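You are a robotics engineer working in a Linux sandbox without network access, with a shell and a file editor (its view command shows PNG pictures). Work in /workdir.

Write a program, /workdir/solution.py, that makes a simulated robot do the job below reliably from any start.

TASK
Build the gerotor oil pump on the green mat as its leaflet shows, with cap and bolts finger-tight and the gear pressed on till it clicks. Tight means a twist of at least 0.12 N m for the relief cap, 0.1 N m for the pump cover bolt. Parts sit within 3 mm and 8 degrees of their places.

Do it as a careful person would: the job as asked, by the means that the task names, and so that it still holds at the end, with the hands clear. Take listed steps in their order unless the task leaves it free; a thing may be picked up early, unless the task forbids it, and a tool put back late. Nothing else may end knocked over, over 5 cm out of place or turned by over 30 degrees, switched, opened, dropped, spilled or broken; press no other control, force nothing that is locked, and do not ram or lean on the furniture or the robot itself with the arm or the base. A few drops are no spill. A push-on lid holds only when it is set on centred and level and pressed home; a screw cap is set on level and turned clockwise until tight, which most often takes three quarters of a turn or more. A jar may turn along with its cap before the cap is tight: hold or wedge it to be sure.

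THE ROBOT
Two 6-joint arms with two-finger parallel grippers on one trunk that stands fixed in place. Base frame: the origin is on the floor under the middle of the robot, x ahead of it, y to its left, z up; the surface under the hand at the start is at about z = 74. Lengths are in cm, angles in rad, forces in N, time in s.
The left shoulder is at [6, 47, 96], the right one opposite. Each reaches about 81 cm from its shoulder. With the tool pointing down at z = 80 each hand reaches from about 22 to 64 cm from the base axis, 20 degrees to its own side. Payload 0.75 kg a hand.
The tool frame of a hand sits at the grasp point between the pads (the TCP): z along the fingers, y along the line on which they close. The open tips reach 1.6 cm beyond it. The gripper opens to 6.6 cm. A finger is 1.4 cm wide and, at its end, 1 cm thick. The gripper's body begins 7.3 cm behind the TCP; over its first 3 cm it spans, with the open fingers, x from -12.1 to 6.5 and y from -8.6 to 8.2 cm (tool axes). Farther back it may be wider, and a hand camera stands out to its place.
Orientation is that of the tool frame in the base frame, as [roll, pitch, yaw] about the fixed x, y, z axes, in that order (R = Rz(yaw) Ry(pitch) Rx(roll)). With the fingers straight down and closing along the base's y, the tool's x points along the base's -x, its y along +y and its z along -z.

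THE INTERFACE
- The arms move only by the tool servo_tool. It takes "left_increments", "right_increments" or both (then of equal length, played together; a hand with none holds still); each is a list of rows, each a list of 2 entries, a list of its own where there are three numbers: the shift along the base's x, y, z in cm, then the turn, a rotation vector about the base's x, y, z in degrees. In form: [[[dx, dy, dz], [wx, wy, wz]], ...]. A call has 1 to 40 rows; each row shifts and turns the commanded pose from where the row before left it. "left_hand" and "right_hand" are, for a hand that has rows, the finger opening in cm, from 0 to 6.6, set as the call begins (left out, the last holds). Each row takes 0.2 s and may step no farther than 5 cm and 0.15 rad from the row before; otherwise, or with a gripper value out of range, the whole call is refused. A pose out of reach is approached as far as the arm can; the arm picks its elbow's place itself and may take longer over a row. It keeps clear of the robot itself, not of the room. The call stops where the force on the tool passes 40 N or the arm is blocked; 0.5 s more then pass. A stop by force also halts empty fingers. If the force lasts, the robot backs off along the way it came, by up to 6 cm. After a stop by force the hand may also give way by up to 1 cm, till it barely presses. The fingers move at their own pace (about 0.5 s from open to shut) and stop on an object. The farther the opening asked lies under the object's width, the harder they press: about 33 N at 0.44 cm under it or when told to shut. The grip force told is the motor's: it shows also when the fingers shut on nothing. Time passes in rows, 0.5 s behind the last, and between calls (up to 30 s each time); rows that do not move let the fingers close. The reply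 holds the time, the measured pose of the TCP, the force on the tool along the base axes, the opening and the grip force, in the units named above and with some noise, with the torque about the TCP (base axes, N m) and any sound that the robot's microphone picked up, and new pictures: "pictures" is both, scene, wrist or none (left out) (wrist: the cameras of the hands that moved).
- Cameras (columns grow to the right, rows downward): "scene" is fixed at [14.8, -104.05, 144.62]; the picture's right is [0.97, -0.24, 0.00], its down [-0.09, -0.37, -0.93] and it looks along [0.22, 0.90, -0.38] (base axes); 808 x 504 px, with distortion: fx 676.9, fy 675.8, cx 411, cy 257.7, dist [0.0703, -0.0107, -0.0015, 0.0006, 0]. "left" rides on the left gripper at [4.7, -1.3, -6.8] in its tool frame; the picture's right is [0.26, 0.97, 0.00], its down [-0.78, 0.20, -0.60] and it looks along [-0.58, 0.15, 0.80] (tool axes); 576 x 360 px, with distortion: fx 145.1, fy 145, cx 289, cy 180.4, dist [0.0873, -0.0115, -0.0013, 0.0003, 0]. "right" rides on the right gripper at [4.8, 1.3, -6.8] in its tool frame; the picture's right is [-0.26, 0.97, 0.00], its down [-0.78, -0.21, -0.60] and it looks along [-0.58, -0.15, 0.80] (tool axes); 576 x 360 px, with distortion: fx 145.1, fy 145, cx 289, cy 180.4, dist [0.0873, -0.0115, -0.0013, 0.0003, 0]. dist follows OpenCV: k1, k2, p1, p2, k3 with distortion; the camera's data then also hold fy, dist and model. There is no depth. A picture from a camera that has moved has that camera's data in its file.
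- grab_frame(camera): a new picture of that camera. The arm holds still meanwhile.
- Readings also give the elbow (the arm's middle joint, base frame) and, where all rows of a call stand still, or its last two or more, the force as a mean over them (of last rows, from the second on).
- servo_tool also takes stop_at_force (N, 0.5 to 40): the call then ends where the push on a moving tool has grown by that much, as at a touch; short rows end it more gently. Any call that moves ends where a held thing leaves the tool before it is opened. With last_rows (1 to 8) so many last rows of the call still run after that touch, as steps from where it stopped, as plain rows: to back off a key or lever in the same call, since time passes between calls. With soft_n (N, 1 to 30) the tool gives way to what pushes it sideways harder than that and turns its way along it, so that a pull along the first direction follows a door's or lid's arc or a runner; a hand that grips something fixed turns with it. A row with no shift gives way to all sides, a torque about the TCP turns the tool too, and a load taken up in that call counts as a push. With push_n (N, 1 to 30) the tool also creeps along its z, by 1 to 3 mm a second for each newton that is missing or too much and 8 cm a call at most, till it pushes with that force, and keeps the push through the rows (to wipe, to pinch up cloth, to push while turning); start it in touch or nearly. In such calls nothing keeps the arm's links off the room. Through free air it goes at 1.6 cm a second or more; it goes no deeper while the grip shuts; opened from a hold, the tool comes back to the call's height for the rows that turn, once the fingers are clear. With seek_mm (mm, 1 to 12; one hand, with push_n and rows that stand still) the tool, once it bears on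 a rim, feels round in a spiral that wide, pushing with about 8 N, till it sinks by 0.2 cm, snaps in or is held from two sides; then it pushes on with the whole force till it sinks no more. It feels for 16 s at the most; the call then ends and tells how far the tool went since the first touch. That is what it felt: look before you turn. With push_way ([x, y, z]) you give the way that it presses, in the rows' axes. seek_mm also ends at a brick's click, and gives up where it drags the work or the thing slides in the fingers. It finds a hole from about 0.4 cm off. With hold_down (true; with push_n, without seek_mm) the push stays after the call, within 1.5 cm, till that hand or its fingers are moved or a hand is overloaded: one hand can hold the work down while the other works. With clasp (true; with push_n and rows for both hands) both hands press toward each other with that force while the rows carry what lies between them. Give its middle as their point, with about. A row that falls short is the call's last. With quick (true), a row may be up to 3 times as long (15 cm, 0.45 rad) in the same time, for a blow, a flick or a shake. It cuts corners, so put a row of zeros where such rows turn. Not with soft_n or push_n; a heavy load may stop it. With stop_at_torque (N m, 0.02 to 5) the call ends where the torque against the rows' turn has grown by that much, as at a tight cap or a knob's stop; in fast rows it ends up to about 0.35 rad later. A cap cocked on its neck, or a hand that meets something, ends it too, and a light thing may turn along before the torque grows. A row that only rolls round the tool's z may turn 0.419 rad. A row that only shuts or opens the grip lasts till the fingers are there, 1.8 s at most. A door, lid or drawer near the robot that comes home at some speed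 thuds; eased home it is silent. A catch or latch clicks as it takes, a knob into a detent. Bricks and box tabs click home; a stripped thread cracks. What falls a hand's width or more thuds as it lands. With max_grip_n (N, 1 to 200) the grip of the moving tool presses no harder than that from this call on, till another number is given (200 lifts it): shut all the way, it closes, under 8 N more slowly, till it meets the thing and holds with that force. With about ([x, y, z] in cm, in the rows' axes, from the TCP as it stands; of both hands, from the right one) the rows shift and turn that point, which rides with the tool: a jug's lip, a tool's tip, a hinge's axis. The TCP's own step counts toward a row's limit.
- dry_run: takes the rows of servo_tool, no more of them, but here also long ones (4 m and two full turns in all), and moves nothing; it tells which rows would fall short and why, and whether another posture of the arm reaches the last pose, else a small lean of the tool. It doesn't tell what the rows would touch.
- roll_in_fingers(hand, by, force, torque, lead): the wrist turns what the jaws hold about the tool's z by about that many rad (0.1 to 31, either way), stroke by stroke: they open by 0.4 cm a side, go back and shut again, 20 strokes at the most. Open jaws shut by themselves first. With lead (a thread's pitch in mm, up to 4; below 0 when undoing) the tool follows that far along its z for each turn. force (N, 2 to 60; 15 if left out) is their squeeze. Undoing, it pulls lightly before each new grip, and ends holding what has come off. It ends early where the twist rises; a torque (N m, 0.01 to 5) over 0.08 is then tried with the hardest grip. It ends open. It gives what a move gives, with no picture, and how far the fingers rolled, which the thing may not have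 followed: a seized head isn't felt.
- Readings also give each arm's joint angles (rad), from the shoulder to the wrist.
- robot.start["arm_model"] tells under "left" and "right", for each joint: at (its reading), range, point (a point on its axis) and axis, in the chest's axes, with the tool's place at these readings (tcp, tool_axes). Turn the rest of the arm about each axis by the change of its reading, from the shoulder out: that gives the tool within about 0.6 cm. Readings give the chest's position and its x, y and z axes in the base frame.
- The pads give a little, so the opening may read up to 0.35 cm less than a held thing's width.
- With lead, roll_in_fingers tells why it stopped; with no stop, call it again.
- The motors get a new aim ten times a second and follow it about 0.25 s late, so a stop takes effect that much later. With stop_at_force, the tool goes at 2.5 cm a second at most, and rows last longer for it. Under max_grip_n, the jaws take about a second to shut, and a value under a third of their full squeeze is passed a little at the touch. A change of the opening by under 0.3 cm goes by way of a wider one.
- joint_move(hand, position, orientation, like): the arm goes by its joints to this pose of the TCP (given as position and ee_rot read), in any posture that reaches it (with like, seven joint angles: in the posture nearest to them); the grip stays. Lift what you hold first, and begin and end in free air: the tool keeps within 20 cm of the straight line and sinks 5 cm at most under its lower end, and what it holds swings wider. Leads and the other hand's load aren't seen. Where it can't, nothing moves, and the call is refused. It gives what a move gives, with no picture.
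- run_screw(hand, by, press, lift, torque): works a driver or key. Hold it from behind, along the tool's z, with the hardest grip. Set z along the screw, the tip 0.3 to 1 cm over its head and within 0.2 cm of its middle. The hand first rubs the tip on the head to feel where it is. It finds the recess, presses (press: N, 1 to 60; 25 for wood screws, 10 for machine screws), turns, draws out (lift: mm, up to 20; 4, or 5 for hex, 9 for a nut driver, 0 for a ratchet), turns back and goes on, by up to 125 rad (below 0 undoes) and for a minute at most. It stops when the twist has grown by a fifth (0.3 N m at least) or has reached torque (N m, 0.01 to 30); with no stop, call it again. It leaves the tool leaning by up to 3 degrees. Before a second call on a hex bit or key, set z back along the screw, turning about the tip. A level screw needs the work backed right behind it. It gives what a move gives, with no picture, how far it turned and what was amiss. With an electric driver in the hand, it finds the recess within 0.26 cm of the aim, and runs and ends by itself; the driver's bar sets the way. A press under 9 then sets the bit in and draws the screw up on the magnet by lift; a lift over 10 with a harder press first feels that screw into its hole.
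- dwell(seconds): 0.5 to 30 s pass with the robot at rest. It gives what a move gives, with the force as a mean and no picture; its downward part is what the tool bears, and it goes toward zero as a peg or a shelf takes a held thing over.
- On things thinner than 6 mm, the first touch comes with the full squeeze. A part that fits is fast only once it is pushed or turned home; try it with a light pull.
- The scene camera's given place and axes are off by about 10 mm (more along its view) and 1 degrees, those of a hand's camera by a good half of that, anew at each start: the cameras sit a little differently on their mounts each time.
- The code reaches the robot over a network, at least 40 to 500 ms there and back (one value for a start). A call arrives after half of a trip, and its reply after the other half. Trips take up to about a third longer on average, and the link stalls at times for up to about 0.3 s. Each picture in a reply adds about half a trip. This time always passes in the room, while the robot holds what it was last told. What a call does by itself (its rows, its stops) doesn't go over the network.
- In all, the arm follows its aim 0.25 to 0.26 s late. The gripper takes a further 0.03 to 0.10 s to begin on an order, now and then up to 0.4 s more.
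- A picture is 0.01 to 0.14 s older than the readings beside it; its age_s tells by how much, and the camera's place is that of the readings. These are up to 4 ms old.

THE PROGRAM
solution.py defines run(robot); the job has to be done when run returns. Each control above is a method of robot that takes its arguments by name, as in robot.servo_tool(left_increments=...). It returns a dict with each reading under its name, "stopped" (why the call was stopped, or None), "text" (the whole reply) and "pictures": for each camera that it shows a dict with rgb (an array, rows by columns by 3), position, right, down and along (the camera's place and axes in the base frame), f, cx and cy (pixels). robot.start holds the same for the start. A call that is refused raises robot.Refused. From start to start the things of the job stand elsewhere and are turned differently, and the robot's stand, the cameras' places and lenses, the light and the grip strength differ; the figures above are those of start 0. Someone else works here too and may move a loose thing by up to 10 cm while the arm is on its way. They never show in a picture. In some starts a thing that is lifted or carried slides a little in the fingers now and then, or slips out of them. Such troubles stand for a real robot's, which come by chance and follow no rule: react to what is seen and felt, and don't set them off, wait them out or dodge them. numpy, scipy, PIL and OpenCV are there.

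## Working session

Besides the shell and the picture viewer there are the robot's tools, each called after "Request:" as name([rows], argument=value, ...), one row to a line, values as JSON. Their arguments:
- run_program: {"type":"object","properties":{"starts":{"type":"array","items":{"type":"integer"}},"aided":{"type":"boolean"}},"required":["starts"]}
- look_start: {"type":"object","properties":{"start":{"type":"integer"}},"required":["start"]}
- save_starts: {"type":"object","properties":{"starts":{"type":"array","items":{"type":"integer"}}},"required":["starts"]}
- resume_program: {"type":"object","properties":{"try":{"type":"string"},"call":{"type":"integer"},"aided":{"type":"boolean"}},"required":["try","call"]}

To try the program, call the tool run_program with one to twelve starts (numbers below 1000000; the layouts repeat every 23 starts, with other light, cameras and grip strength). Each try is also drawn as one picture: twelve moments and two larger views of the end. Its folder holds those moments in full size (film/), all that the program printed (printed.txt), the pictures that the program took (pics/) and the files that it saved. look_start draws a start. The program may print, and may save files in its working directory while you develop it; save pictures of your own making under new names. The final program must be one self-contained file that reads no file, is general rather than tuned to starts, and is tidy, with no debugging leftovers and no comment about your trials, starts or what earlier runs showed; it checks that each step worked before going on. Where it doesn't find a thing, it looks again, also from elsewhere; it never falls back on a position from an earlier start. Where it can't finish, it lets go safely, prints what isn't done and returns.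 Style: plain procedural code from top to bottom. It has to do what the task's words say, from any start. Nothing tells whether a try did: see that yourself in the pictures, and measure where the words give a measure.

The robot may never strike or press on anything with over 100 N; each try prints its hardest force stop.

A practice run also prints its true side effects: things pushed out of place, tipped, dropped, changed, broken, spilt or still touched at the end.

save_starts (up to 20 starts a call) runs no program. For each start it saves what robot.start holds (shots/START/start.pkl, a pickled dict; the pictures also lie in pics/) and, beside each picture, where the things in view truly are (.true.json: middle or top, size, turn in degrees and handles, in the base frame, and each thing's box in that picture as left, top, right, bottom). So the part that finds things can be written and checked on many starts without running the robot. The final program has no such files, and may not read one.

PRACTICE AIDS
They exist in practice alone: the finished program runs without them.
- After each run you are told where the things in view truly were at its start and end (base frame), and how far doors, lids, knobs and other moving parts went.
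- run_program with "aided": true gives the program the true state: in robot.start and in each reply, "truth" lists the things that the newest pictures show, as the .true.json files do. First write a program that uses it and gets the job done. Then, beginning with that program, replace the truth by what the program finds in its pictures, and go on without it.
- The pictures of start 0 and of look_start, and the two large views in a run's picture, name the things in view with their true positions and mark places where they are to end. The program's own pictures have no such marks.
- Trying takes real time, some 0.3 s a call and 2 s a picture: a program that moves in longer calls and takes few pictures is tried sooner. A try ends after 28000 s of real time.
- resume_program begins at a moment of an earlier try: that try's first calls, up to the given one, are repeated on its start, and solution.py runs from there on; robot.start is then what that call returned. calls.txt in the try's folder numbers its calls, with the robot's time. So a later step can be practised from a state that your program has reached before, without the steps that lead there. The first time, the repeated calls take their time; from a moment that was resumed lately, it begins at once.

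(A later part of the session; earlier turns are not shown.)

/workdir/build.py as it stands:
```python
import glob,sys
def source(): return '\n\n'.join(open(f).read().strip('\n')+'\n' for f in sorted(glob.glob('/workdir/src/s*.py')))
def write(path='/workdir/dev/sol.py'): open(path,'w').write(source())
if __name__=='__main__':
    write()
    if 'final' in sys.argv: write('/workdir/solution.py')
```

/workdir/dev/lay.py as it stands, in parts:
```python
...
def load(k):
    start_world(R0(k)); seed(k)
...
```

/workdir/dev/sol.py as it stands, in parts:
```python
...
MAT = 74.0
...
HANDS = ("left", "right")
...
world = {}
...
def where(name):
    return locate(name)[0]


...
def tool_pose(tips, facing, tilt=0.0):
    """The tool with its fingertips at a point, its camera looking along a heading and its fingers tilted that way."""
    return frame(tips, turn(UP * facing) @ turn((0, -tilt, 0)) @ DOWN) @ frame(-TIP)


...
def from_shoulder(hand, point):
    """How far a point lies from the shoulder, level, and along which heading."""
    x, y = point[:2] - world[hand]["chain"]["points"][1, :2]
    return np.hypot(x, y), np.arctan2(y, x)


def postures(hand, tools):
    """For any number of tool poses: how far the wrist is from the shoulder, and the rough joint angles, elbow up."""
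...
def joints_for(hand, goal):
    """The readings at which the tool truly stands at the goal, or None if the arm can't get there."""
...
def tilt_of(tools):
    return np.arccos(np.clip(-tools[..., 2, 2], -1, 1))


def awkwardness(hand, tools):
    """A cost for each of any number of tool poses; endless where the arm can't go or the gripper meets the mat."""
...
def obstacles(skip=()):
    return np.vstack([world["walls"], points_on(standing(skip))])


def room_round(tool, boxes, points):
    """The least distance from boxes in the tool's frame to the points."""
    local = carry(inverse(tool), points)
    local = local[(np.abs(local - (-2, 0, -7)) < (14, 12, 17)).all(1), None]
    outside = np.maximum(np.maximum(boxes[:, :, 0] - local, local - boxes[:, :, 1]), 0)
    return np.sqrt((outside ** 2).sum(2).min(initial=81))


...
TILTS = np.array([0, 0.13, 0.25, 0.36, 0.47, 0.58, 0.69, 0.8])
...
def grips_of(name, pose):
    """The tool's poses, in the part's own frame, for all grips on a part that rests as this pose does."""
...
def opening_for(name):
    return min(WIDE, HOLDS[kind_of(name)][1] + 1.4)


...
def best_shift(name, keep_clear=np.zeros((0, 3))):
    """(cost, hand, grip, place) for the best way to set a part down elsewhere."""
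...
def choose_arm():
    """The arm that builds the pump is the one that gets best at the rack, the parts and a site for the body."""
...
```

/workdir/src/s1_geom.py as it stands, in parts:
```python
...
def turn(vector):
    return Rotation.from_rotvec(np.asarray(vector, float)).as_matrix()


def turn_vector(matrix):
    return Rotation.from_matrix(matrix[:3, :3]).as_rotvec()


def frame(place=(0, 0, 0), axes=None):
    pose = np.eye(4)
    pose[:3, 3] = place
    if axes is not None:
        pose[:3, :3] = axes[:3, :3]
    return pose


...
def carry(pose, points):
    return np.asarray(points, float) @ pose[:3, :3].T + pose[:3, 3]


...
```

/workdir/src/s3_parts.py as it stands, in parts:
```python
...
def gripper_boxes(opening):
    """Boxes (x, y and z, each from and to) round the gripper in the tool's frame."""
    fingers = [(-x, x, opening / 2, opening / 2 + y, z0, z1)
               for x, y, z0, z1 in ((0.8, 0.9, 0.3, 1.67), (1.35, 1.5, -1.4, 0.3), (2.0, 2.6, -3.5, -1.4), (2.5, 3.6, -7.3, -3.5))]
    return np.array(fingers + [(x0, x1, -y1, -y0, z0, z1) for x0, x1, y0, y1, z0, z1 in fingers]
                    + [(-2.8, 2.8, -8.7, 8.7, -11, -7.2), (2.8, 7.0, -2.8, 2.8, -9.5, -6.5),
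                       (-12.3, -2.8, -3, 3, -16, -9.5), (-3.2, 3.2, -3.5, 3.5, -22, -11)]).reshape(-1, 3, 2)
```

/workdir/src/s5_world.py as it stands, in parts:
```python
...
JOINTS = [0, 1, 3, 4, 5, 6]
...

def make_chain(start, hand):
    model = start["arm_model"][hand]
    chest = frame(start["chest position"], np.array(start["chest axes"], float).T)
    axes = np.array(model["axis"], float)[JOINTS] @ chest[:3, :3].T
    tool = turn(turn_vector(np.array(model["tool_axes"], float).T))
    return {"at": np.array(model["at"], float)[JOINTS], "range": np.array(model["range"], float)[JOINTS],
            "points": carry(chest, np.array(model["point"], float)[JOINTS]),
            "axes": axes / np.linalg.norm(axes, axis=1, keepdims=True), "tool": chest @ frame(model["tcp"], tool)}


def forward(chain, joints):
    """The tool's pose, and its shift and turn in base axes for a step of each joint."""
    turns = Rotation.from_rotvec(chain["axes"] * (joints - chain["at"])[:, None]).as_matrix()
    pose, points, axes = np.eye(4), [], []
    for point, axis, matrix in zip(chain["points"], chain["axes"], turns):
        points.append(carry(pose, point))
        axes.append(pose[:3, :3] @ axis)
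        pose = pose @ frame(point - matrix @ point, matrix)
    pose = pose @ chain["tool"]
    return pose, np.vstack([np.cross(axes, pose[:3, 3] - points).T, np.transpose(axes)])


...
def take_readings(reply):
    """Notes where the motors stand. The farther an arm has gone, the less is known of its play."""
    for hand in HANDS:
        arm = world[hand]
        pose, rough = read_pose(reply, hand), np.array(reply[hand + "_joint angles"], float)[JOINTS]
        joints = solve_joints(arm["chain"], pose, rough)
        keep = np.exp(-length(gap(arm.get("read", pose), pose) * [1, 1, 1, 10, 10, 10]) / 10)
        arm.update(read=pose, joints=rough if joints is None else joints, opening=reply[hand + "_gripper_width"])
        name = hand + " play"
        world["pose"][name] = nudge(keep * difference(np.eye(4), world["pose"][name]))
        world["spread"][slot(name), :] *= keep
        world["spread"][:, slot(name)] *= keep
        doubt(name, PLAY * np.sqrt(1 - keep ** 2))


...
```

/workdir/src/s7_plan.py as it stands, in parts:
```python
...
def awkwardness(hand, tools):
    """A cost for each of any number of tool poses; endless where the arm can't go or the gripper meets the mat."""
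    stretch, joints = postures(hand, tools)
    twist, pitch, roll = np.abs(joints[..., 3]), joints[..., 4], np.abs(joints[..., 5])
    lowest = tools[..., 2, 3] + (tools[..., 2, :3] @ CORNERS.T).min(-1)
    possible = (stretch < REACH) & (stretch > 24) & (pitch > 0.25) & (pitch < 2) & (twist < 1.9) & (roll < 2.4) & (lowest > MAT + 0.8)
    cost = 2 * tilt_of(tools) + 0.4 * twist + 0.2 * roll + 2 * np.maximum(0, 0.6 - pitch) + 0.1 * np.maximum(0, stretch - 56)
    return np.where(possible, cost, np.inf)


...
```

```bash
cd /workdir; cat dev/mock.py dev/lay.py dev/drv.py dev/o.sh dev/show.py; cat dev/probe_lib.py; cat solution.py | head -60
```

```text
"""kinematic mock of the planner: no robot, no vision"""
from lay import *
LOG=[]
def _move(hand,goal,opening=None,**k):
    j=sol.joints_for(hand,goal)
    if j is None: raise RuntimeError(f'{hand} unreachable {goal[:3,3]}')
    a=world[hand]
    if opening is not None: a['opening']=opening
    pts=obstacles(M['skip']); r=min(room_round(forward(a['chain'],q)[0],gripper_boxes(a['opening']),pts) for q in np.linspace(a['joints'],j,12))
    if r<.2: LOG.append(f'!room {r:.2f} {M["now"]} at {goal[:3,3].round()}')
    a['joints']=a['aim']=j
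M={'skip':[],'now':''}
def _lower(hand,goal,point=TIP,force=4):
    world[hand]['joints']=sol.joints_for(hand,goal); return 0.
def _pause(hand,rows=1,opening=None,**k):
    if opening is not None: world[hand]['opening']=opening if opening else HOLDS[kind_of(M['now'])][1]-.1
    return {}
def _inspect(n):
    M['skip']=[]; M['now']=n
    v=view_of(top_of(n),12) or view_of(top_of(n),17)
    if not v: LOG.append('!no view '+n)
_pick=sol.pick
def pick(h,n,g):
    M['now']=n; M['skip']=[n,world['parent'][n]]; LOG.append(f"{n[:3]}{n[-1] if 'bolt' in n else ''}:{h[0]}{np.degrees(tilt_of(where(n)@g)):.0f}"); _pick(h,n,g)
_put=sol.put
def put(h,n,p): LOG[-1]+='>'; _put(h,n,p)
sol.pick=pick; sol.put=put
sol.move=_move; sol.lower=_lower; sol.pause=_pause; sol.inspect=_inspect
sol.settle=lambda h,g,*a,**k:None
sol.press=lambda *a,**k:None
sol.picture_by=lambda h:{'hand':h}
sol.measure=lambda *a:True
def build(k,prep=None):
    LOG.clear(); load(k)
    if prep: prep()
    t=time.time(); choose_arm(); LOG.append(world['main']); ims=[top(k,3.0,(230,255))]
    try:
        call_on(world['main']); sol.place_body(); ims.append(top(k,3.0,(230,255)))
        for n in SEATS:
            sol.fetch(n); M['skip']=['body']+children_of('body'); seat=sol.insert(n); LOG[-1]+='/%.1f'%postures(world['main'],where(world['main']))[1][3]; sol.let_go(world['main'],n,'body',seat)
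    except RuntimeError as e: LOG.append('!! '+str(e))
    print(k,' '.join(LOG),'%.0fs'%(time.time()-t)); return ims[-1]
if __name__=='__main__':
    ks=[int(a) for a in sys.argv[1:]] or range(23)
    ims=[build(k) for k in ks]; ims+=[ims[0]*0]*(-len(ims)%6)
    cv2.imwrite('../v/a.png',np.vstack([np.hstack(ims[i:i+6]) for i in range(0,len(ims),6)])[...,::-1])
from drv import *
import drv, json, glob, sol
def things(k):
    seen={}
    for f in sorted(glob.glob(f'/workdir/shots/{k}/pics/*.true.json')):
        d=json.load(open(f)); d=d if isinstance(d,list) else d.get('things',d)
        for t in d: seen[(t['name'],tuple(t['centre']))]=t
    return list(seen.values())
class R0:
    def __init__(s,k): s.start=pickle.load(open(f'/workdir/shots/{k}/start.pkl','rb'))
def load(k):
    start_world(R0(k)); seed(k)
def top(k,sc=3.6,size=(300,300)):
    im=np.full((*size,3),255,np.uint8); px=lambda p:(int((42-p[1])*sc),int((92-p[0])*sc))
    for h,y in (('l',47),('r',-47)):
        for r in (53,72): cv2.circle(im,px((6,y)),int(r*sc),(200,200,255) if r==53 else (230,230,230),1)
    if known('rack'):
        Q=carry(where('rack'),[(-6,-7.5,0),(36,-7.5,0),(36,34.5,0),(-6,34.5,0)]); cv2.polylines(im,[np.array([px(p) for p in Q])],True,(0,160,0))
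    for n in THINGS:
        if known(n):
            for p in carry(where(n),shape_of(n)['edges'][:,:3]): cv2.circle(im,px(p),0,{'cap':(255,0,0),'plunger':(200,150,0),'spring':(255,0,0),'gear':(0,0,255),'cover':(0,150,150),'outer rotor':(150,0,150)}.get(n,(0,0,0)),-1)
    for t in things(k):
        if t['name'] not in NAMES and 'bolt' not in t['name'][-4:]: cv2.circle(im,px(t['centre']),3,(160,160,160),-1)
    cv2.putText(im,str(k),(3,14),0,.5,(0,0,0)); return im
if __name__=='__main__':
    ims=[]
    for k in range(23):
        try: load(k)
        except Exception as e: print(k,e)
        ims.append(top(k,3.0,(230,255))); print(k,[n for n in THINGS if not known(n)],end='; ')
    ims.append(ims[0]*0); cv2.imwrite('../v/a.png',np.vstack([np.hstack(ims[i:i+6]) for i in range(0,24,6)])[...,::-1])
"""dev driver: wraps sol with logging"""
import sys,pickle,time,copy,traceback,importlib
import numpy as np, cv2
import sol
from sol import *
np.set_printoptions(suppress=True,precision=2,linewidth=220)
D={'n':0,'pics':[],'truth':{},'calls':0,'t0':time.time(),'quiet':False}
NAMES={'pump body':'body','outer rotor':'outer rotor','inner rotor with shaft':'inner rotor','pump cover':'cover','brass relief plunger':'plunger','red relief spring':'spring','relief cap':'cap','drive gear':'gear'}
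MID={'body':(0,.97,2.05),'outer rotor':(0,0,.7),'inner rotor':(0,0,2.2),'cover':(0,0,1),'plunger':(0,0,.8),'spring':(0,0,1.2),'cap':(0,0,.95),'gear':(0,0,.9),'bolt 1':(0,0,-.2),'bolt 2':(0,0,-.2)}
def note_truth(r):
    for t in r.get('truth') or []:
        n=NAMES.get(t['name'])
        if t['name']=='pump cover bolt':
            c=[b for b in('bolt 1','bolt 2') if known(b)]
            if len(c)==2: n=min(c,key=lambda b:length(where(b)[:3,3]-t['centre']))
        if n: D['truth'][n]=dict(t,call=D['calls'])
def true_pose(n,t=None):
    t=t or D['truth'][n]
    return upright(*t['centre'],np.radians(t['yaw']+(30 if n.startswith(('cap','bolt')) else 0)))@frame(-np.array(MID[n]))
def tr(*names):
    for n in names:
        if n in D['truth'] and known(n):
            t=D['truth'][n]; W=where(n)
            print('   truth',n,t['centre'],'yaw',t['yaw'],'tilt',t['tilt'],'foot',t['foot_top_z'],'| est-true',carry(W,MID[n])-t['centre'],'yaw',round(np.degrees(wrap(yaw_of(W)-yaw_of(true_pose(n)))),1),'lean',round(np.degrees(lean_of(W)),1),'(stale)' if t['call']<D['calls'] else '')
class Spy:
    def __init__(s,r): s.r=r; s.start=r.start; s.Refused=r.Refused
    def __getattr__(s,control):
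        def f(**k):
            flush(); r=getattr(s.r,control)(**k); D['calls']+=1; D['last']=r; note_truth(r)
            D.setdefault('moves',[]).append((D['calls'],r.get('time'),{x:v for x,v in k.items() if 'incre' not in x},{h:(world[h]['aim'].copy(),world[h]['joints'].copy(),world[h]['sag'].copy(),world[h]['band'].copy(),r.get(h+'_force'),r.get(h+'_gripper_width'),r.get(h+'_gripper_force')) for h in HANDS}))
            if r.get('stopped'): print('   STOP',D['calls'],r['stopped'][:110])
            t=[l for l in r['text'].split('\n') if not l.startswith(('left_','right_','chest','time','stopped','stops so far','left joints allow','right joints allow')) and 'picture' not in l and 'truth' not in l[:8] and l.strip()]
            if t: print('   TEXT',D['calls'],' | '.join(t)[:160])
            return r
        return f
_match=sol.match
def match(view,name,farthest=45):
    f=_match(view,name,farthest); view.setdefault('log',[]).append(f"{name}:{f['score']:.2f}/{f['count']:.0f}/{f.get('strain',0):.0f}"); return f
sol.match=match
_hv=sol.hand_view
def hand_view(hand,picture):
    flush(); reply=D.get('last',{})
    v=_hv(hand,picture); D['view']=v; v['n']=D['n']; D['n']+=1; v['call']=D['calls']
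    D['snap']=D.get('snap',[]); D['snap'].append({'hand':hand,'picture':picture,'world':snap(),'call':D['calls'],'truth':reply.get('truth')})
    return v
sol.hand_view=hand_view
def snap(): return {k:(x if k=='walls' else copy.deepcopy(x)) for k,x in world.items() if k!='robot'}
def flush():
    v=D.pop('view',None)
    if v is None: return
    print(f"  pic {v['n']} call {v['call']} {v['hand']}",' '.join(x for x in v.get('log',[])[-14:] if not x.endswith(':0.00/0/0') and (not D.get('only') or x.split(':')[0] in D['only'])))
    D['snap'][-1]['after']=snap()
_tr=sol.take_readings
def take_readings(r):
    flush(); _tr(r)
sol.take_readings=take_readings
def begin(robot):
    sys.stdout=open('out.txt','w',buffering=1); D['t0']=time.time()
def end():
    flush(); pickle.dump(D.get('snap',[]),open('snap.pkl','wb')); pickle.dump(D.get('moves',[]),open('moves.pkl','wb')); print('calls',D['calls'],'pics',D['n'],'real',round(time.time()-D['t0']),'cpu',round(time.process_time()),'sim',D.get('last',{}).get('time'))
def truth_init(robot):
    T=robot.start['truth']; s=[1,1,.02,.002,.002,.1]
    for t in T:
        if t['name'] in NAMES: n=NAMES[t['name']]; set_node(n,None,true_pose(n,t),s)
def seed(start):
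    st=pickle.load(open(f'/workdir/shots/{start%23}/start.pkl','rb'))
    import json,glob
    seen={}
    for f in sorted(glob.glob(f'/workdir/shots/{start%23}/pics/*.true.json')):
        d=json.load(open(f)); d=d if isinstance(d,list) else d.get('things',d)
        for t in d: seen[(t['name'],tuple(t['centre']))]=t
    s=[.3,.3,.02,.002,.002,.05]
    for t in seen.values():
        if t['name'] in NAMES: n=NAMES[t['name']]; set_node(n,None,true_pose(n,t),s)
    i=where('inner rotor')[:3,3]
    for k,t in enumerate(sorted([t for t in seen.values() if t['name']=='pump cover bolt'],key=lambda t:length(i-t['centre']))): set_node(f'bolt {k+1}',None,true_pose('bolt 1',t),s)
    set_node('rack',None,upright(i[0],i[1],74,yaw_of(where('spring'))),s)
    for n,h in RACK_HOLES.items(): set_node(n,'rack',h,[.08,.08,.03,.003,.003,.05])
    outline_mat(carry(where('rack'),[(x,y,0) for x in (-5,35) for y in (-6.5,33.5)]*2))
def start_no():
    import os; return int(os.getcwd().split('start')[-1].split('_')[0])
def resume(robot,run,call):
    import glob
    S=pickle.load(open(glob.glob(f'/workdir/runs/*{run}/snap.pkl')[-1],'rb')); s=[s for s in S if s['call']<=call][-1]
    world.clear(); world.update(s['after'],robot=robot); D['calls']=call; sol.take_readings(robot.start); D['last']=robot.start
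#!/bin/bash
# usage: o.sh RUN from-pattern keep-regex
awk "/$2/{f=1} f" /workdir/runs/$1*/out.txt | grep -v "TEXT.*stops so far" | grep -E "$3" | sed 's/ | est-true/ |/; s/foot //; s/slack.*//; s/truth //; s/  */ /g' | cut -c1-170
import sys,pickle,glob
from sol import *
from view import mont
def load(run):
    return pickle.load(open(glob.glob(f'/workdir/runs/*{run}/snap.pkl')[-1],'rb'))
def restore(s,key='after'):
    import copy
    world.clear(); world.update(copy.deepcopy(s.get(key,s['world']))); return hand_view(s['hand'],s['picture'])
def draw(s,c=(288,130),h=(110,90),sc=2.6,key='after',dots=True):
    v=restore(s,key); cam=v['back']@inverse(where(v['hand']))
    M=np.array([[sc,0,-(c[0]-h[0])*sc],[0,sc,-(c[1]-h[1])*sc]],float)
    im=cv2.warpAffine(s['picture']['rgb'],M,(int(2*h[0]*sc),int(2*h[1]*sc)),flags=cv2.INTER_CUBIC)
    for n,col in zip(THINGS,[(255,0,0),(0,255,255),(255,0,255),(255,128,0),(0,0,255),(255,0,255),(0,90,255),(0,0,255),(0,0,255),(0,255,255),(0,255,255)]):
        if known(n) and dots:
            for p in outline_in(v,cam@where(n),edges_of(v,n))['pixels']:
                q=M@np.r_[p,1]; cv2.circle(im,(int(q[0]*16),int(q[1]*16)),10,col,-1,cv2.LINE_AA,4)
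    return im
if __name__=='__main__':
    S=load(sys.argv[1]); ids=[int(a) for a in sys.argv[2].split(',')]; mode=sys.argv[3] if len(sys.argv)>3 else ''
    k={}
    if 'f' in mode: k=dict(c=(288,180),h=(288,180),sc=1)
    if 'w' in mode: k=dict(c=(288,110),h=(200,110),sc=1.5)
    if 'z' in mode: k=dict(c=(288,140),h=(55,50),sc=4.4)
    mont([draw(S[i],dots='n' not in mode,key='world' if 'b' in mode else 'after',**k) for i in ids],min(len(ids),3 if 'z' in mode else 2),'a.png',ids)
import sys; sys.path.insert(0,'/workdir/dev')
from drv import *
import drv
def setup(robot,h):
    start_world(Spy(robot)); seed(start_no())
    world['walls']=carry(where('rack'),[(x,y,z) for x in np.arange(-15,45,1.5) for y,z in [(34.5,z) for z in range(0,9)]+[(35.4+.725*z,8+z) for z in range(0,26)]])
    o='left' if h=='right' else 'right'; sg=1 if h=='left' else -1
    move(o,tool_pose((24,-sg*34,104),sg*0.7))
    R=[]
    for p in ((36,sg*14,94),(46,sg*20,92),(40,sg*8,90)):
        move(h,tool_pose(p,0.0,0.15)); R.append(pause(h,pictures='wrist'))
    world[h]['mount'],sc=find_mount([r['pictures'][h] for r in R],world[h]['mount'],world[h]['opening']); print('mount',sc,world[h]['mount'][:3,3])
    for p in ((40,sg*8,90),(36,sg*14,88)):
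        move(h,tool_pose(p,0.0,0.15)); look(h)
def tw(h): return np.array(D['last'][h+'_ft_torque'])@world[h]['read'][:3,2]
def st(h,t=''):
    r=D['last']; print('  ',t,'tip',carry(where(h),TIP),'Fz',r[h+'_force'][2],'p %.1f'%pressure(h),'tw %.3f lag %.0f'%(tw(h),-1000*slack_of(h)[5]),'w',r[h+'_gripper_width'])
def inhand(h,n):
    P=world['pose'][n]; print('   in hand',n,P[:3,3],'axis',P[:3,2])
def pick(h,n,shift=0,only=None):
    print('== pick',n); D['only']=['body',n,'cover']
    ch=grip_choices(h,n,np.radians([0,8,14,20,26,32,38,44]))
    if only: ch=[c for c in ch if only(c)]
    c,grip,tilt=ch[0]; print('grip',c,grip,np.degrees(tilt))
    G=lambda z:raised(h,grip_pose(where(n),grip,tilt)@frame((shift,0,0)),z)
    top=shape_of(n)['bounds'][1,2]-grip[0][2]
    travel(h,G(top+3),opening_for(grip)); doubt(n,[.3,.3,0,0,0,.05]); look(h)
    move(h,G(min(top,1.3)+.6),pace=1); look(h); settle(h,G(min(top,1.3)+.6),tolerance=.1)
    print('left',lower(h,G(0)),'miss',miss_of(h,G(0))); press(h,0); look(h); print('miss',miss_of(h,G(0))); tr(n)
    pause(h,3,0); st(h,'shut'); attach(n,h); doubt(n,[.1,.1,.05,.01,.01,.05]); look(h); inhand(h,n)
    T=where(h)
    for z in (.6,1.8,3.5): move(h,raised(h,T,z),pace=.6); print('   lift miss',miss_of(h,raised(h,T,z))[:3])
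    st(h,'lift'); doubt(n,[.03,.03,.03,.01,.01,.02] if n!='body' else [.2,.2,.2,.1,.1,.05]); look(h); inhand(h,n); tr(n)
    return grip,tilt
def insert(h,n,spot,entry,depth,facing):
    print('== insert',n)
    low=shape_of(n)['bounds'][0,2]
    def G(z):
        T=where('body')@spot()@frame(UP*z)@inverse(world['pose'][n])
        if facing is not None:
            P=(where('body')@spot())[:3,3]; T=frame(P,turn(UP*wrap(facing-facing_of(T))))@frame(-P)@T
        return T
    pt=lambda:carry(world['pose'][n],UP*low)
    travel(h,G(entry+2)); doubt('body',[.3,.3,0,0,0,.04]); look(h)
    move(h,G(entry+.5),pace=.8)
    for k in range(3):
        for i in range(3):
            settle(h,G(entry+.4),pt()); look(h); m=miss_of(h,G(entry+.4),pt()); print('miss',m)
            if length(m[:2])<.07: break
        inhand(h,n); tr(n,'body')
        left=lower(h,G(entry-depth),pt()); st(h,'down %.2f'%left); look(h); print('miss',miss_of(h,G(entry-depth),pt())); tr(n,'body')
        if left<depth-.2 or n=='cap': break
        move(h,G(entry+.5),pace=.5); doubt('body',[.1,.1,0,0,0,.02])
def put(h,n,xy,yaw=None):
    print('== put',n); T=where(h); P=where(n); az=from_shoulder(h,np.array(xy))[1]
    S=upright(*xy,74,yaw_of(P)+wrap(az-facing_of(T)) if yaw is None else yaw); G=lambda z:frame(UP*z)@S@inverse(world['pose'][n])
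    travel(h,G(2)); look(h); tr(n); st(h,'down %.2f'%lower(h,G(-.3)))
    look(h); tr(n); press(h,0); pause(h,3,world[h]['opening']+1.2); P=where(n); set_node(n,None,upright(*P[:2,3],74,yaw_of(P)),[.3,.3,.02,.002,.002,.1]); T=where(h)
    for z in (.8,4): move(h,raised(h,T,z),pace=1)
    look(h); tr(n)
def release(h,n,pose,s):
    press(h,0); pause(h,3,world[h]['opening']+1.2); set_node(n,'body',pose,s); T=where(h); st(h,'open')
    for z in (.8,4): move(h,raised(h,T,z),pace=1)
    doubt('body',[.2,.2,0,0,0,.04]); look(h); tr(n,'body'); print('   in body',world['pose'][n][:3,3],np.degrees(yaw_of(world['pose'][n])))
def screw(h,n,F,lim,count=24):
    a=world[h]; op=3.3 if n=='cap' else 2.5; stops=0; up=.5 if n=='cap' else .55; first=True
    for k in range(count):
        q=a['joints'].copy(); b0=yaw_of(where('body')); rest=pressing_aim(h,0); on=pressing_aim(h,(F if k else 4) if not stops else 19)
        drive(h,[rest]*3+list(np.linspace(rest,on,5)[1:]),0); st(h,'pressed')
        if not stops:
            b=np.pi if not first else min(np.pi,q[5]+1.6)
            r=drive(h,[on-ROLL*b*i/12 for i in range(1,13)],stop_at_torque=lim); st(h,'stroke %d dq %s'%(k,((a['joints']-q)*1000).round()))
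            stops+=bool(r['stopped'])
        else:
            for i in range(10):
                drive(h,[a['aim']-ROLL*.015*stops]*3); st(h,'   creep %.0f'%((a['joints']-q)[5]*1000))
                if i%3==0: pause(h,pictures='wrist'); print('      yaws',D['truth']['body']['yaw'],[t['yaw'] for t in D['last']['truth'] if ('bolt' in t['name'] and t['centre'][0]>35) or t['name']=='relief cap'])
            stops+=1
        press(h,0)
        turned=(a['joints']-q)[5]
        if first: attach(n,'body'); P=world['pose'][n]; hole=np.r_[TOWER,0] if n=='cap' else np.r_[np.sign(P[0,3])*EAR,0,0]; set_node(n,'body',upright(*hole[:2],P[2,3],yaw_of(P)),[.02,.02,.15,.003,.003,.05])
        else: world['pose'][n]=world['pose'][n]@upright(0,0,turned*.125/2/np.pi,turned); doubt(n,[0,0,.02,0,0,.08])
        first=False
        back=np.pi/3*np.round((1.5-a['joints'][5])/(np.pi/3))
        r=drive(h,[a['aim']]*2+[a['aim']+ROLL*back*i/9 for i in range(1,10)],op); doubt('body',[.25,.25,0,0,0,.12]); ok=look(h); tr(n,'body')
        if stops>3 or 'body' not in ok: print('ok',ok); break
        if abs(wrap(yaw_of(where('body'))-b0))>.15 and not stops: stops=1
        P=where(n); T=where(h); f=facing_of(T)+wrap(yaw_of(P)-facing_of(T),np.pi/3); G=tool_pose(carry(P,UP*up),f)@frame((.25,0,0))
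        m=miss_of(h,G); settle(h,G,tolerance=.12,level=.12,tries=3); print('   z in body %.2f'%world['pose'][n][2,3],'miss',m,miss_of(h,G)[:3])
    T=where(h)
    for z in (.8,4): move(h,raised(h,T,z),pace=1)
    doubt('body',[.2,.2,0,0,0,.04]); look(h); tr(n,'body')
def do_outer(h):
    n='outer rotor'; az=from_shoulder(h,where('body')[:3,3])[1]; pick(h,n); insert(h,n,lambda:frame((ECCENTRIC,0,POCKET_FLOOR)),1.38,.5,az)
    release(h,n,upright(ECCENTRIC,0,POCKET_FLOOR,yaw_of(relate('body',n)[0])),[.05,.05,.03,.005,.005,.1])
def do_inner(h):
    n='inner rotor'; az=from_shoulder(h,where('body')[:3,3])[1]; pick(h,n); y=1.25*yaw_of(world['pose']['outer rotor'])
    now=yaw_of(relate('body',n)[0])+wrap(az-facing_of(where(h))); y=now+wrap(y-now,np.pi/2)
    insert(h,n,lambda:upright(0,0,POCKET_FLOOR,y),1.4,1.4,None); release(h,n,upright(0,0,POCKET_FLOOR,y),[.03,.03,.03,.005,.005,.05])
def tower_facing(h):
    az=from_shoulder(h,where('body')[:3,3])[1]; return az+np.clip(wrap(yaw_of(where('body'))+np.pi/2-az),-1.,1.)
def do_plunger(h):
    n='plunger'; pick(h,n); put(h,n,(40,20)); pick(h,n); insert(h,n,lambda:frame((*TOWER,.6)),3.5,.5,tower_facing(h)); release(h,n,frame((*TOWER,.6)),[.04,.04,.03,.01,.01,.01])
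def do_spring(h):
    n='spring'; pick(h,n); insert(h,n,lambda:frame((*TOWER,2.2)),1.9,1.1,tower_facing(h)); release(h,n,frame((*TOWER,2.2)),[.04,.04,.03,.01,.01,.01])
def do_cap(h,F,lim):
    n='cap'; az=from_shoulder(h,where('body')[:3,3])[1]; pick(h,n,.25); insert(h,n,lambda:frame((*TOWER,NECK_TOP)),0.5,1.4,az+1.0); screw(h,n,F,lim)
def do_cover(h):
    n='cover'; az=from_shoulder(h,where('body')[:3,3])[1]; pick(h,n)
    now=yaw_of(relate('body',n)[0])+wrap(az-facing_of(where(h))); y=now+wrap(0-now,np.pi)
    insert(h,n,lambda:upright(0,0,BODY_TOP,y),4.15,4.15,None); release(h,n,upright(0,0,BODY_TOP,y),[.05,.05,.03,.005,.005,.03])
def do_bolt(h,n,side,F,lim):
    az=from_shoulder(h,where('body')[:3,3])[1]; pick(h,n,.25); insert(h,n,lambda:frame((side*EAR,0,BODY_TOP+PLATE)),1.5,1.5,az+1.0); screw(h,n,F,lim)
def do_gear(h):
    n='gear'; az=from_shoulder(h,where('body')[:3,3])[1]; pick(h,n); put(h,n,(45,20)); pick(h,n)
    insert(h,n,lambda:frame((0,0,POCKET_FLOOR+3.6)),1.9,1.9,az)
    for F in (5,10,15,20,25,30):
        r=press(h,F); st(h,'press %d'%F); look(h); tr(n)
    release(h,n,relate('body',n)[0],[.05,.05,.1,.005,.005,.1])
import sys; sys.path.insert(0,'/workdir/dev')
from probe_lib import *
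def run(robot):
    begin(robot)
    try:
        h='left'; setup(robot,h); s=start_no()
        if s==29: do_cap(h,16,.14)
        if s==6: do_plunger(h); do_spring(h); do_cap(h,10,.1)
        if s==75: do_cover(h); do_bolt(h,'bolt 1',-1,16,.12)
    except Exception: traceback.print_exc(file=sys.stdout)
    finally: end()
```

View /workdir/start0/pics/000_scene.png

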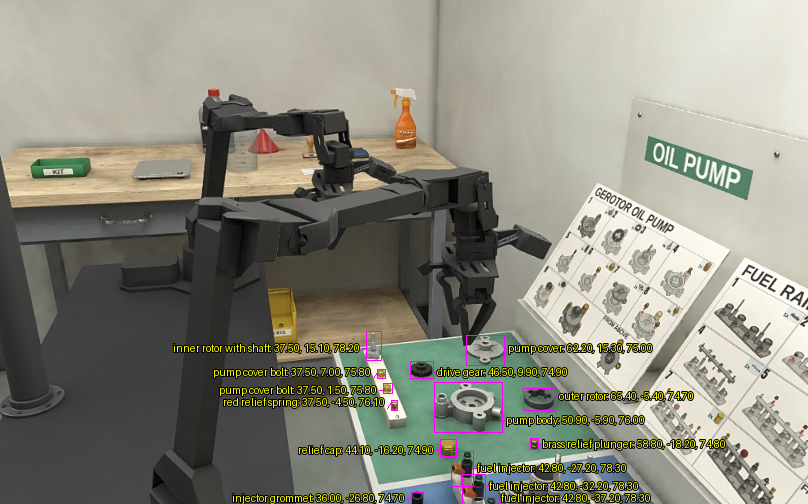

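```bash
cd /workdir; python3 build.py; cd dev; cat > t_post.py <<'E'
from lay import *
load(0)
rng=np.random.default_rng(0)
for h in HANDS:
    print(h, world[h]['chain']['range'].round(2).tolist())
    rows=[]
    for i in range(3000):
        T=tool_pose((rng.uniform(25,75),rng.uniform(-30,30),rng.uniform(75,95)),rng.uniform(-3.14,3.14),rng.choice(TILTS))
        s,j=postures(h,T); c=awkwardness(h,T); q=joints_for(h,T)
        rows.append((s,np.isfinite(c),q is not None,*(np.full(6,np.nan) if q is None else q-j),*j))
    R=np.array(rows,float); ok=R[:,1]>0
    print('possible',ok.sum(),'fail',(ok&(R[:,2]==0)).sum()); print(R[ok&(R[:,2]==0)][:8][:,[0,9,10,11,12,13,14]])
    print('dev',np.nanmax(np.abs(R[ok,3:9]),0)); 
    print('max stretch reachable',R[R[:,2]>0,0].max(), [ (s,(R[(R[:,0]>s)&(R[:,0]<s+.3)&(np.abs(R[:,12])<1.9)&(R[:,13]<2)&(np.abs(R[:,14])<2.4),2]).mean()) for s in (59,59.3,59.6,59.9,60.2)])
E
python3 t_post.py
```

```text
left [[-3.05, 3.05], [-1.82, 1.22], [0.03, 3.11], [-3.05, 3.05], [-1.83, 2.2], [-3.05, 3.05]]
possible 725 fail 1
[[58.91  0.98  1.19  0.67 -0.67  0.91  1.2 ]]
dev [0.   0.02 0.01 0.07 0.02 0.07]
max stretch reachable 60.56312311224307 [(59, np.float64(1.0)), (59.3, np.float64(0.8181818181818182)), (59.6, np.float64(0.8181818181818182)), (59.9, np.float64(0.5454545454545454)), (60.2, np.float64(0.42857142857142855))]
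right [[-3.05, 3.05], [-1.82, 1.22], [0.03, 3.11], [-3.05, 3.05], [-1.83, 2.2], [-3.05, 3.05]]
possible 671 fail 252
[[37.33 -0.51  0.5   2.01 -1.4   0.67  2.2 ]
 [41.29 -0.45  0.5   1.84 -0.8   0.84  1.92]
 [46.77 -0.68  0.58  1.58 -0.15  0.96  1.36]
 [38.15 -0.55 -0.04  1.98 -0.    1.2  -2.3 ]
 [41.96 -0.83  0.57  1.81  0.5   1.03 -2.32]
 [33.45 -0.53  0.15  2.17 -0.64  0.83  1.81]
 [43.55 -0.43  0.31  1.74 -0.35  1.26  2.1 ]
 [46.61 -0.76  0.28  1.59 -0.12  1.33  1.98]]
dev [2.76 0.03 0.01 2.81 3.17 4.69]
max stretch reachable 60.44901282569196 [(59, np.float64(0.65)), (59.3, np.float64(0.3125)), (59.6, np.float64(0.6153846153846154)), (59.9, np.float64(0.5)), (60.2, np.float64(0.35714285714285715))]
```

```bash
cd /workdir/dev; cat > t_post2.py <<'E'
from lay import *
load(0)
for h in HANDS:
    c=world[h]['chain']; print(h,c['at']); print(c['axes']); print(c['points']); print(world[h]['joints'], postures(h,where(h)))
E
python3 t_post2.py
```

```text
left [ 1.06  0.35  1.1  -0.    1.71  1.06]
[[ 0.    0.   -1.  ]
 [ 0.87  0.49  0.  ]
 [ 0.87  0.49  0.  ]
 [-0.48  0.87 -0.12]
 [ 0.87  0.49  0.  ]
 [ 0.01 -0.01  1.  ]]
[[  6.02  46.99  91.21]
 [  6.02  46.99  96.01]
 [ 13.74  33.1  122.14]
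 [ 23.39  15.76 124.61]
 [ 28.22   7.09 125.84]
 [ 28.16   7.2  115.36]]
[ 1.06  0.35  1.1  -0.    1.7   1.06] (np.float64(54.499076802121664), array([ 1.06,  0.34,  1.11, -0.  ,  1.71,  1.06]))
right [0.52 0.2  1.39 0.   1.56 0.52]
[[ 0.    0.    1.  ]
 [-0.5   0.87  0.  ]
 [-0.5   0.87  0.  ]
 [ 0.87  0.5  -0.03]
 [-0.5   0.87  0.  ]
 [-0.01 -0.01 -1.  ]]
[[  6.02 -47.01  91.2 ]
 [  6.02 -47.01  96.01]
 [ 16.34 -41.08 124.19]
 [ 33.67 -31.11 123.64]
 [ 42.33 -26.13 123.37]
 [ 42.22 -26.19 112.9 ]]
[0.52 0.2  1.4  0.   1.56 0.52] (np.float64(50.031532917671), array([-0.52,  0.19,  1.4 , -0.  ,  1.56, -0.52]))
```

```bash
cd /workdir; python3 - <<'E'
import re
p='src/s5_world.py'; s=open(p).read()
old=s[s.index('def make_chain'):s.index('def forward')]
new='''def make_chain(start, hand):
    """The arm's joints. Those that count the other way round in a mirrored arm get a sign, so both arms read alike."""
    model = start["arm_model"][hand]
    chest = frame(start["chest position"], np.array(start["chest axes"], float).T)
    axes = np.array(model["axis"], float)[JOINTS] @ chest[:3, :3].T
    signs = np.where([1, 0, 0, 1, 0, 1], -np.sign(axes[0, 2]), 1)
    tool = turn(turn_vector(np.array(model["tool_axes"], float).T))
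    return {"at": np.array(model["at"], float)[JOINTS] * signs, "range": np.array(model["range"], float)[JOINTS],
            "signs": signs, "axes": axes * (signs / np.linalg.norm(axes, axis=1))[:, None],
            "points": carry(chest, np.array(model["point"], float)[JOINTS]), "tool": chest @ frame(model["tcp"], tool)}


'''
s=s.replace(old,new)
s=s.replace('''np.array(reply[hand + "_joint angles"], float)[JOINTS]
''','''np.array(reply[hand + "_joint angles"])[JOINTS] * arm["chain"]["signs"]
''')
open(p,'w').write(s)
p='src/s7_plan.py'; s=open(p).read()
s=s.replace("& (twist < 1.9) & (roll < 2.4) & (lowest > MAT + 0.8)","& (twist < 1.9) & (roll < 2.4)\n    possible &= (lowest > MAT + 0.8) & (joints[..., 1] < 1.1)")
open(p,'w').write(s)
E
python3 build.py; cd dev; python3 t_post.py | tail -5; (python3 mock.py 0 1 2 3 4 5 6 7 8 9 10 11 > /tmp/m1.txt 2>&1 &  python3 mock.py 12 13 14 15 16 17 18 19 20 21 22 > /tmp/m2.txt 2>&1; wait); cat /tmp/m1.txt /tmp/m2.txt
```

```text
right [[-3.05, 3.05], [-1.82, 1.22], [0.03, 3.11], [-3.05, 3.05], [-1.83, 2.2], [-3.05, 3.05]]
possible 665 fail 0
[]
dev [0.   0.03 0.01 0.05 0.02 0.06]
max stretch reachable 60.59558130124019 [(59, np.float64(0.9)), (59.3, np.float64(0.875)), (59.6, np.float64(0.8461538461538461)), (59.9, np.float64(0.875)), (60.2, np.float64(0.7142857142857143))]
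0 left gea:l0> bod:l40> !! there is no way to move the outer rotor 7s
1 right bod:r0> out:r21> out:r0/-0.0 inn:r7/0.0 plu:r0/-0.0 spr:r0/-0.0 cap:r0/0.0 !! there is no way to move the cover 9s
2 left bod:l0> bod:l0> bod:l0> bod:l0> bod:l0> bod:l0> bod:l0> bod:l0> !! the body could not be brought within reach 13s
3 right bod:r0> out:l0> out:r0/-0.0 inn:r14/0.2 plu:l14> plu:r0/-0.0 spr:r0/-0.0 cap:r0/-0.0 cov:l27> cov:r0/-0.0 bol1:r0/0.0 bol2:r0/-0.0 gea:r0/-0.0 !room 0.15 gear at [ 45. -11.  83.] 15s
4 right bod:r0> out:r21> out:r0/-0.0 inn:r7/0.1 plu:r0/-0.0 spr:r0/-0.0 cap:r27> cap:r0/-0.0 cov:l27> cov:r0/0.0 bol1:r0/-0.0 bol2:r0/0.0 gea:r0/-0.0 !room 0.15 gear at [ 48. -22.  83.] 13s
5 left out:l7> bod:r0> bod:l33> bod:l0> out:l7/0.0 inn:l0/0.0 plu:r21> plu:l0/0.0 spr:l7/-0.0 cap:l21> cap:l0/0.0 cov:l33> cov:l7/-0.1 bol1:l0/0.0 bol2:l0/-0.0 gea:l7/0.0 !room 0.13 gear at [48. 12. 83.] 20s
6 left bod:l0> out:l0/-0.0 inn:l0/0.0 plu:l7/-0.1 spr:l0/-0.0 cap:l27> cap:l0/-0.0 cov:l0/-0.0 bol1:l0/0.0 bol2:l0/-0.0 gea:r0> gea:l0/0.0 !room 0.15 gear at [45. 13. 82.] 13s
7 left out:l0> bod:l14> out:l0/-0.0 inn:l0/0.0 plu:l0/-0.0 spr:l0/0.0 cap:l21> cap:l0/-0.0 cov:l0/-0.0 bol1:l0/-0.0 bol2:l0/0.0 gea:l14/-0.0 !room 0.09 gear at [41. 23. 83.] 13s
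8 left out:l0> bod:l27> bod:l0> out:l0/-0.0 inn:l0/-0.0 plu:r0> plu:l0/-0.0 spr:l0/-0.0 !! there is no way to move the cap 13s
9 right bod:r0> !! there is no way to move the outer rotor 5s
10 right gea:r0> cap:r0> bod:r27> out:r7/0.0 inn:r27/0.5 plu:r0/-0.0 spr:r0/-0.0 cap:r0/-0.0 cov:l21> cov:r21/0.5 bol1:r7/-0.2 bol2:r0/0.0 gea:r0/-0.0 !room 0.15 gear at [ 44. -19.  83.] 17s
11 right gea:r0> bod:r21> out:r7/0.0 inn:r7/0.0 plu:r0/0.0 spr:r0/0.0 cap:r0/0.0 !! there is no way to move the cover 9s
12 right out:r0/-0.0 inn:r0/0.0 plu:r33> plu:r0/0.0 spr:r0/0.0 cap:r0/0.0 cov:r33> cov:r0/-0.0 bol1:r0/-0.0 bol2:r0/0.0 gea:r14/-0.0 !room 0.10 gear at [ 45. -16.  83.] 14s
13 right bod:r0> out:r21> out:r0/0.0 inn:r0/0.0 plu:r0/-0.0 spr:r0/0.0 cap:r0/0.0 cov:l21> cov:r0/0.0 bol1:r0/-0.0 bol2:r0/0.0 gea:r0/0.0 !room 0.15 gear at [ 49. -22.  83.] 12s
14 left bod:l0> out:l0/0.0 inn:l0/0.0 plu:l21> plu:l0/-0.0 spr:r0> spr:l0/-0.0 cap:r33> cap:l0/-0.0 cov:l0/-0.0 bol1:l0/0.0 bol2:l0/-0.0 gea:l21> gea:l0/0.0 !room 0.15 gear at [41. 10. 82.] 20s
15 left bod:l33> out:l0/0.0 inn:l0/-0.0 plu:r27> plu:l0/0.0 spr:r0> spr:l0/0.0 !! there is no way to move the cap 13s
16 right bod:r0> out:l0> out:r0/-0.0 inn:r27/0.5 plu:r0/-0.0 spr:r0/-0.0 cap:r0/-0.0 !! there is no way to move the cover 9s
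17 right bod:r33> out:r46> out:r0/-0.0 inn:r7/0.0 plu:r7/0.0 spr:r0/0.0 cap:r0/0.0 !! there is no way to move the cover 9s
18 left bod:l0> out:l0/-0.0 inn:l0/-0.0 plu:l0/0.0 spr:l0/0.0 cap:r0> cap:l0/0.0 cov:l27> cov:l0/0.0 bol1:l0/0.0 bol2:l0/-0.0 gea:l0/0.0 !room 0.15 gear at [43. 15. 83.] 12s
19 left out:l0> bod:l40> out:l0/0.0 inn:l0/0.0 plu:r0> plu:l0/0.0 spr:l0/0.0 cap:l0/-0.0 cov:l46> cov:l7/-0.1 bol1:l0/0.0 bol2:l0/-0.0 gea:r40> gea:l0/-0.0 !room 0.15 gear at [43. 12. 82.] 18s
20 left out:l0> bod:r33> bod:l0> out:l0/-0.0 inn:l0/0.0 plu:l14/-0.2 spr:l0/-0.0 cap:l0/-0.0 cov:l27/-0.6 bol1:l0/-0.0 bol2:l0/-0.0 gea:l0/0.0 !room 0.15 gear at [41. 12. 83.] 14s
21 left out:l0> plu:l0> bod:l33> out:l0> out:l0> out:l0> out:l0> out:l0> !! the body could not be brought within reach 24s
22 right gea:r0> bod:r21> bod:r0> bod:r0> bod:r0> bod:r0> bod:r0> bod:r0> !! the body could not be brought within reach 14s
```

```bash
cd /workdir/dev; python3 lay.py >/dev/null
```

```text
(no output)
```

View /workdir/v/a.png

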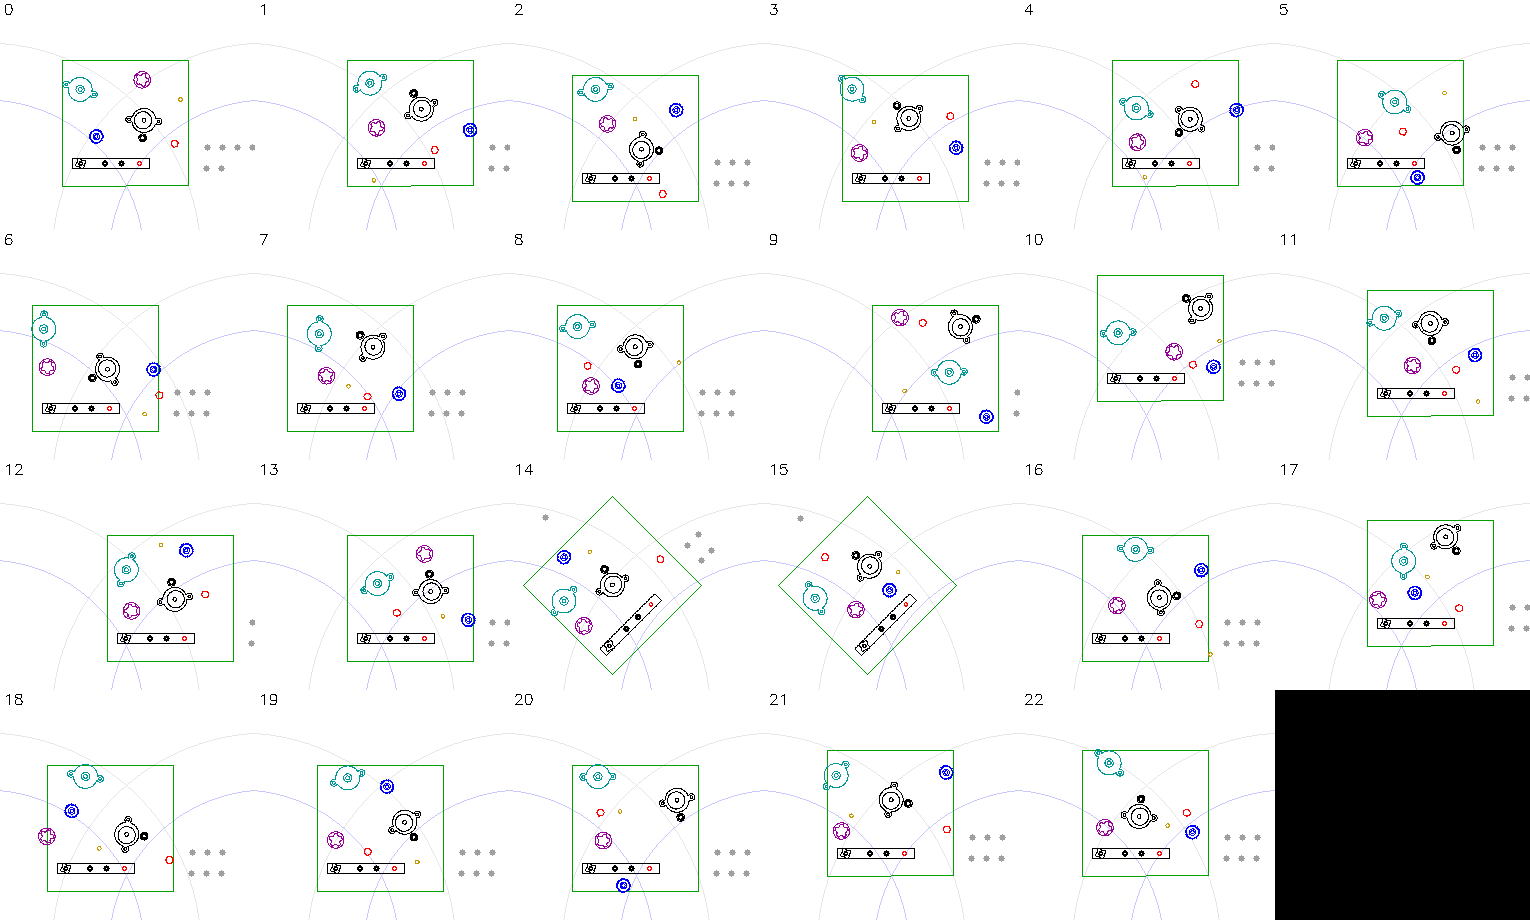

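```bash
cd /workdir/dev; cat > t_why.py <<'E'
from lay import *
for k,n in ((0,'outer rotor'),(1,'cover'),(8,'cap'),(9,'outer rotor'),(11,'cover'),(15,'cap'),(16,'cover'),(17,'cover')):
    load(k); choose_arm(); g=grips_of(n,where(n))
    for h in HANDS:
        T=where(n)@g; a=awkwardness(h,T); pts=obstacles([n]); ok=np.flatnonzero(np.isfinite(a))
        print(k,n,world['main'],h,'dist %.1f'%from_shoulder(h,where(n)[:3,3])[0],[(int(np.degrees(tilt_of(T[i]))),round(float(a[i]),1),round(float(room_round(T[i],gripper_boxes(opening_for(n)),pts)),1)) for i in ok[np.argsort(a[ok])][:6]], best_shift(n)[:2] if h=='right' else '')
E
python3 t_why.py
```

```text
0 outer rotor left left dist 79.2 [] 
0 outer rotor left right dist 72.5 [] (inf, None)
1 cover right left dist 72.6 [] 
1 cover right right dist 77.3 [] (inf, None)
8 cap left left dist 51.1 [(0, 0.1, 0.7), (0, 0.1, 2.8), (0, 0.3, 0.8), (0, 0.3, 1.2), (7, 0.4, 0.7), (7, 0.4, 2.6)] 
8 cap left right dist 75.1 [] (np.float64(0.6261049211473361), 'left')
9 outer rotor right left dist 75.7 [] 
9 outer rotor right right dist 71.8 [] (inf, None)
11 cover right left dist 70.1 [] 
11 cover right right dist 77.3 [] (inf, None)
15 cap left left dist 59.1 [(7, 0.3, 0.0), (14, 0.5, 0.0), (7, 0.7, 0.0), (7, 0.7, 0.0), (20, 0.8, 0.0), (14, 0.9, 0.0)] 
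15 cap left right dist 87.4 [] (np.float64(2.7134994716529586), 'left')
16 cover right left dist 71.1 [] 
16 cover right right dist 75.5 [] (inf, None)
17 cover right left dist 70.9 [] 
17 cover right right dist 69.7 [] (inf, None)
```

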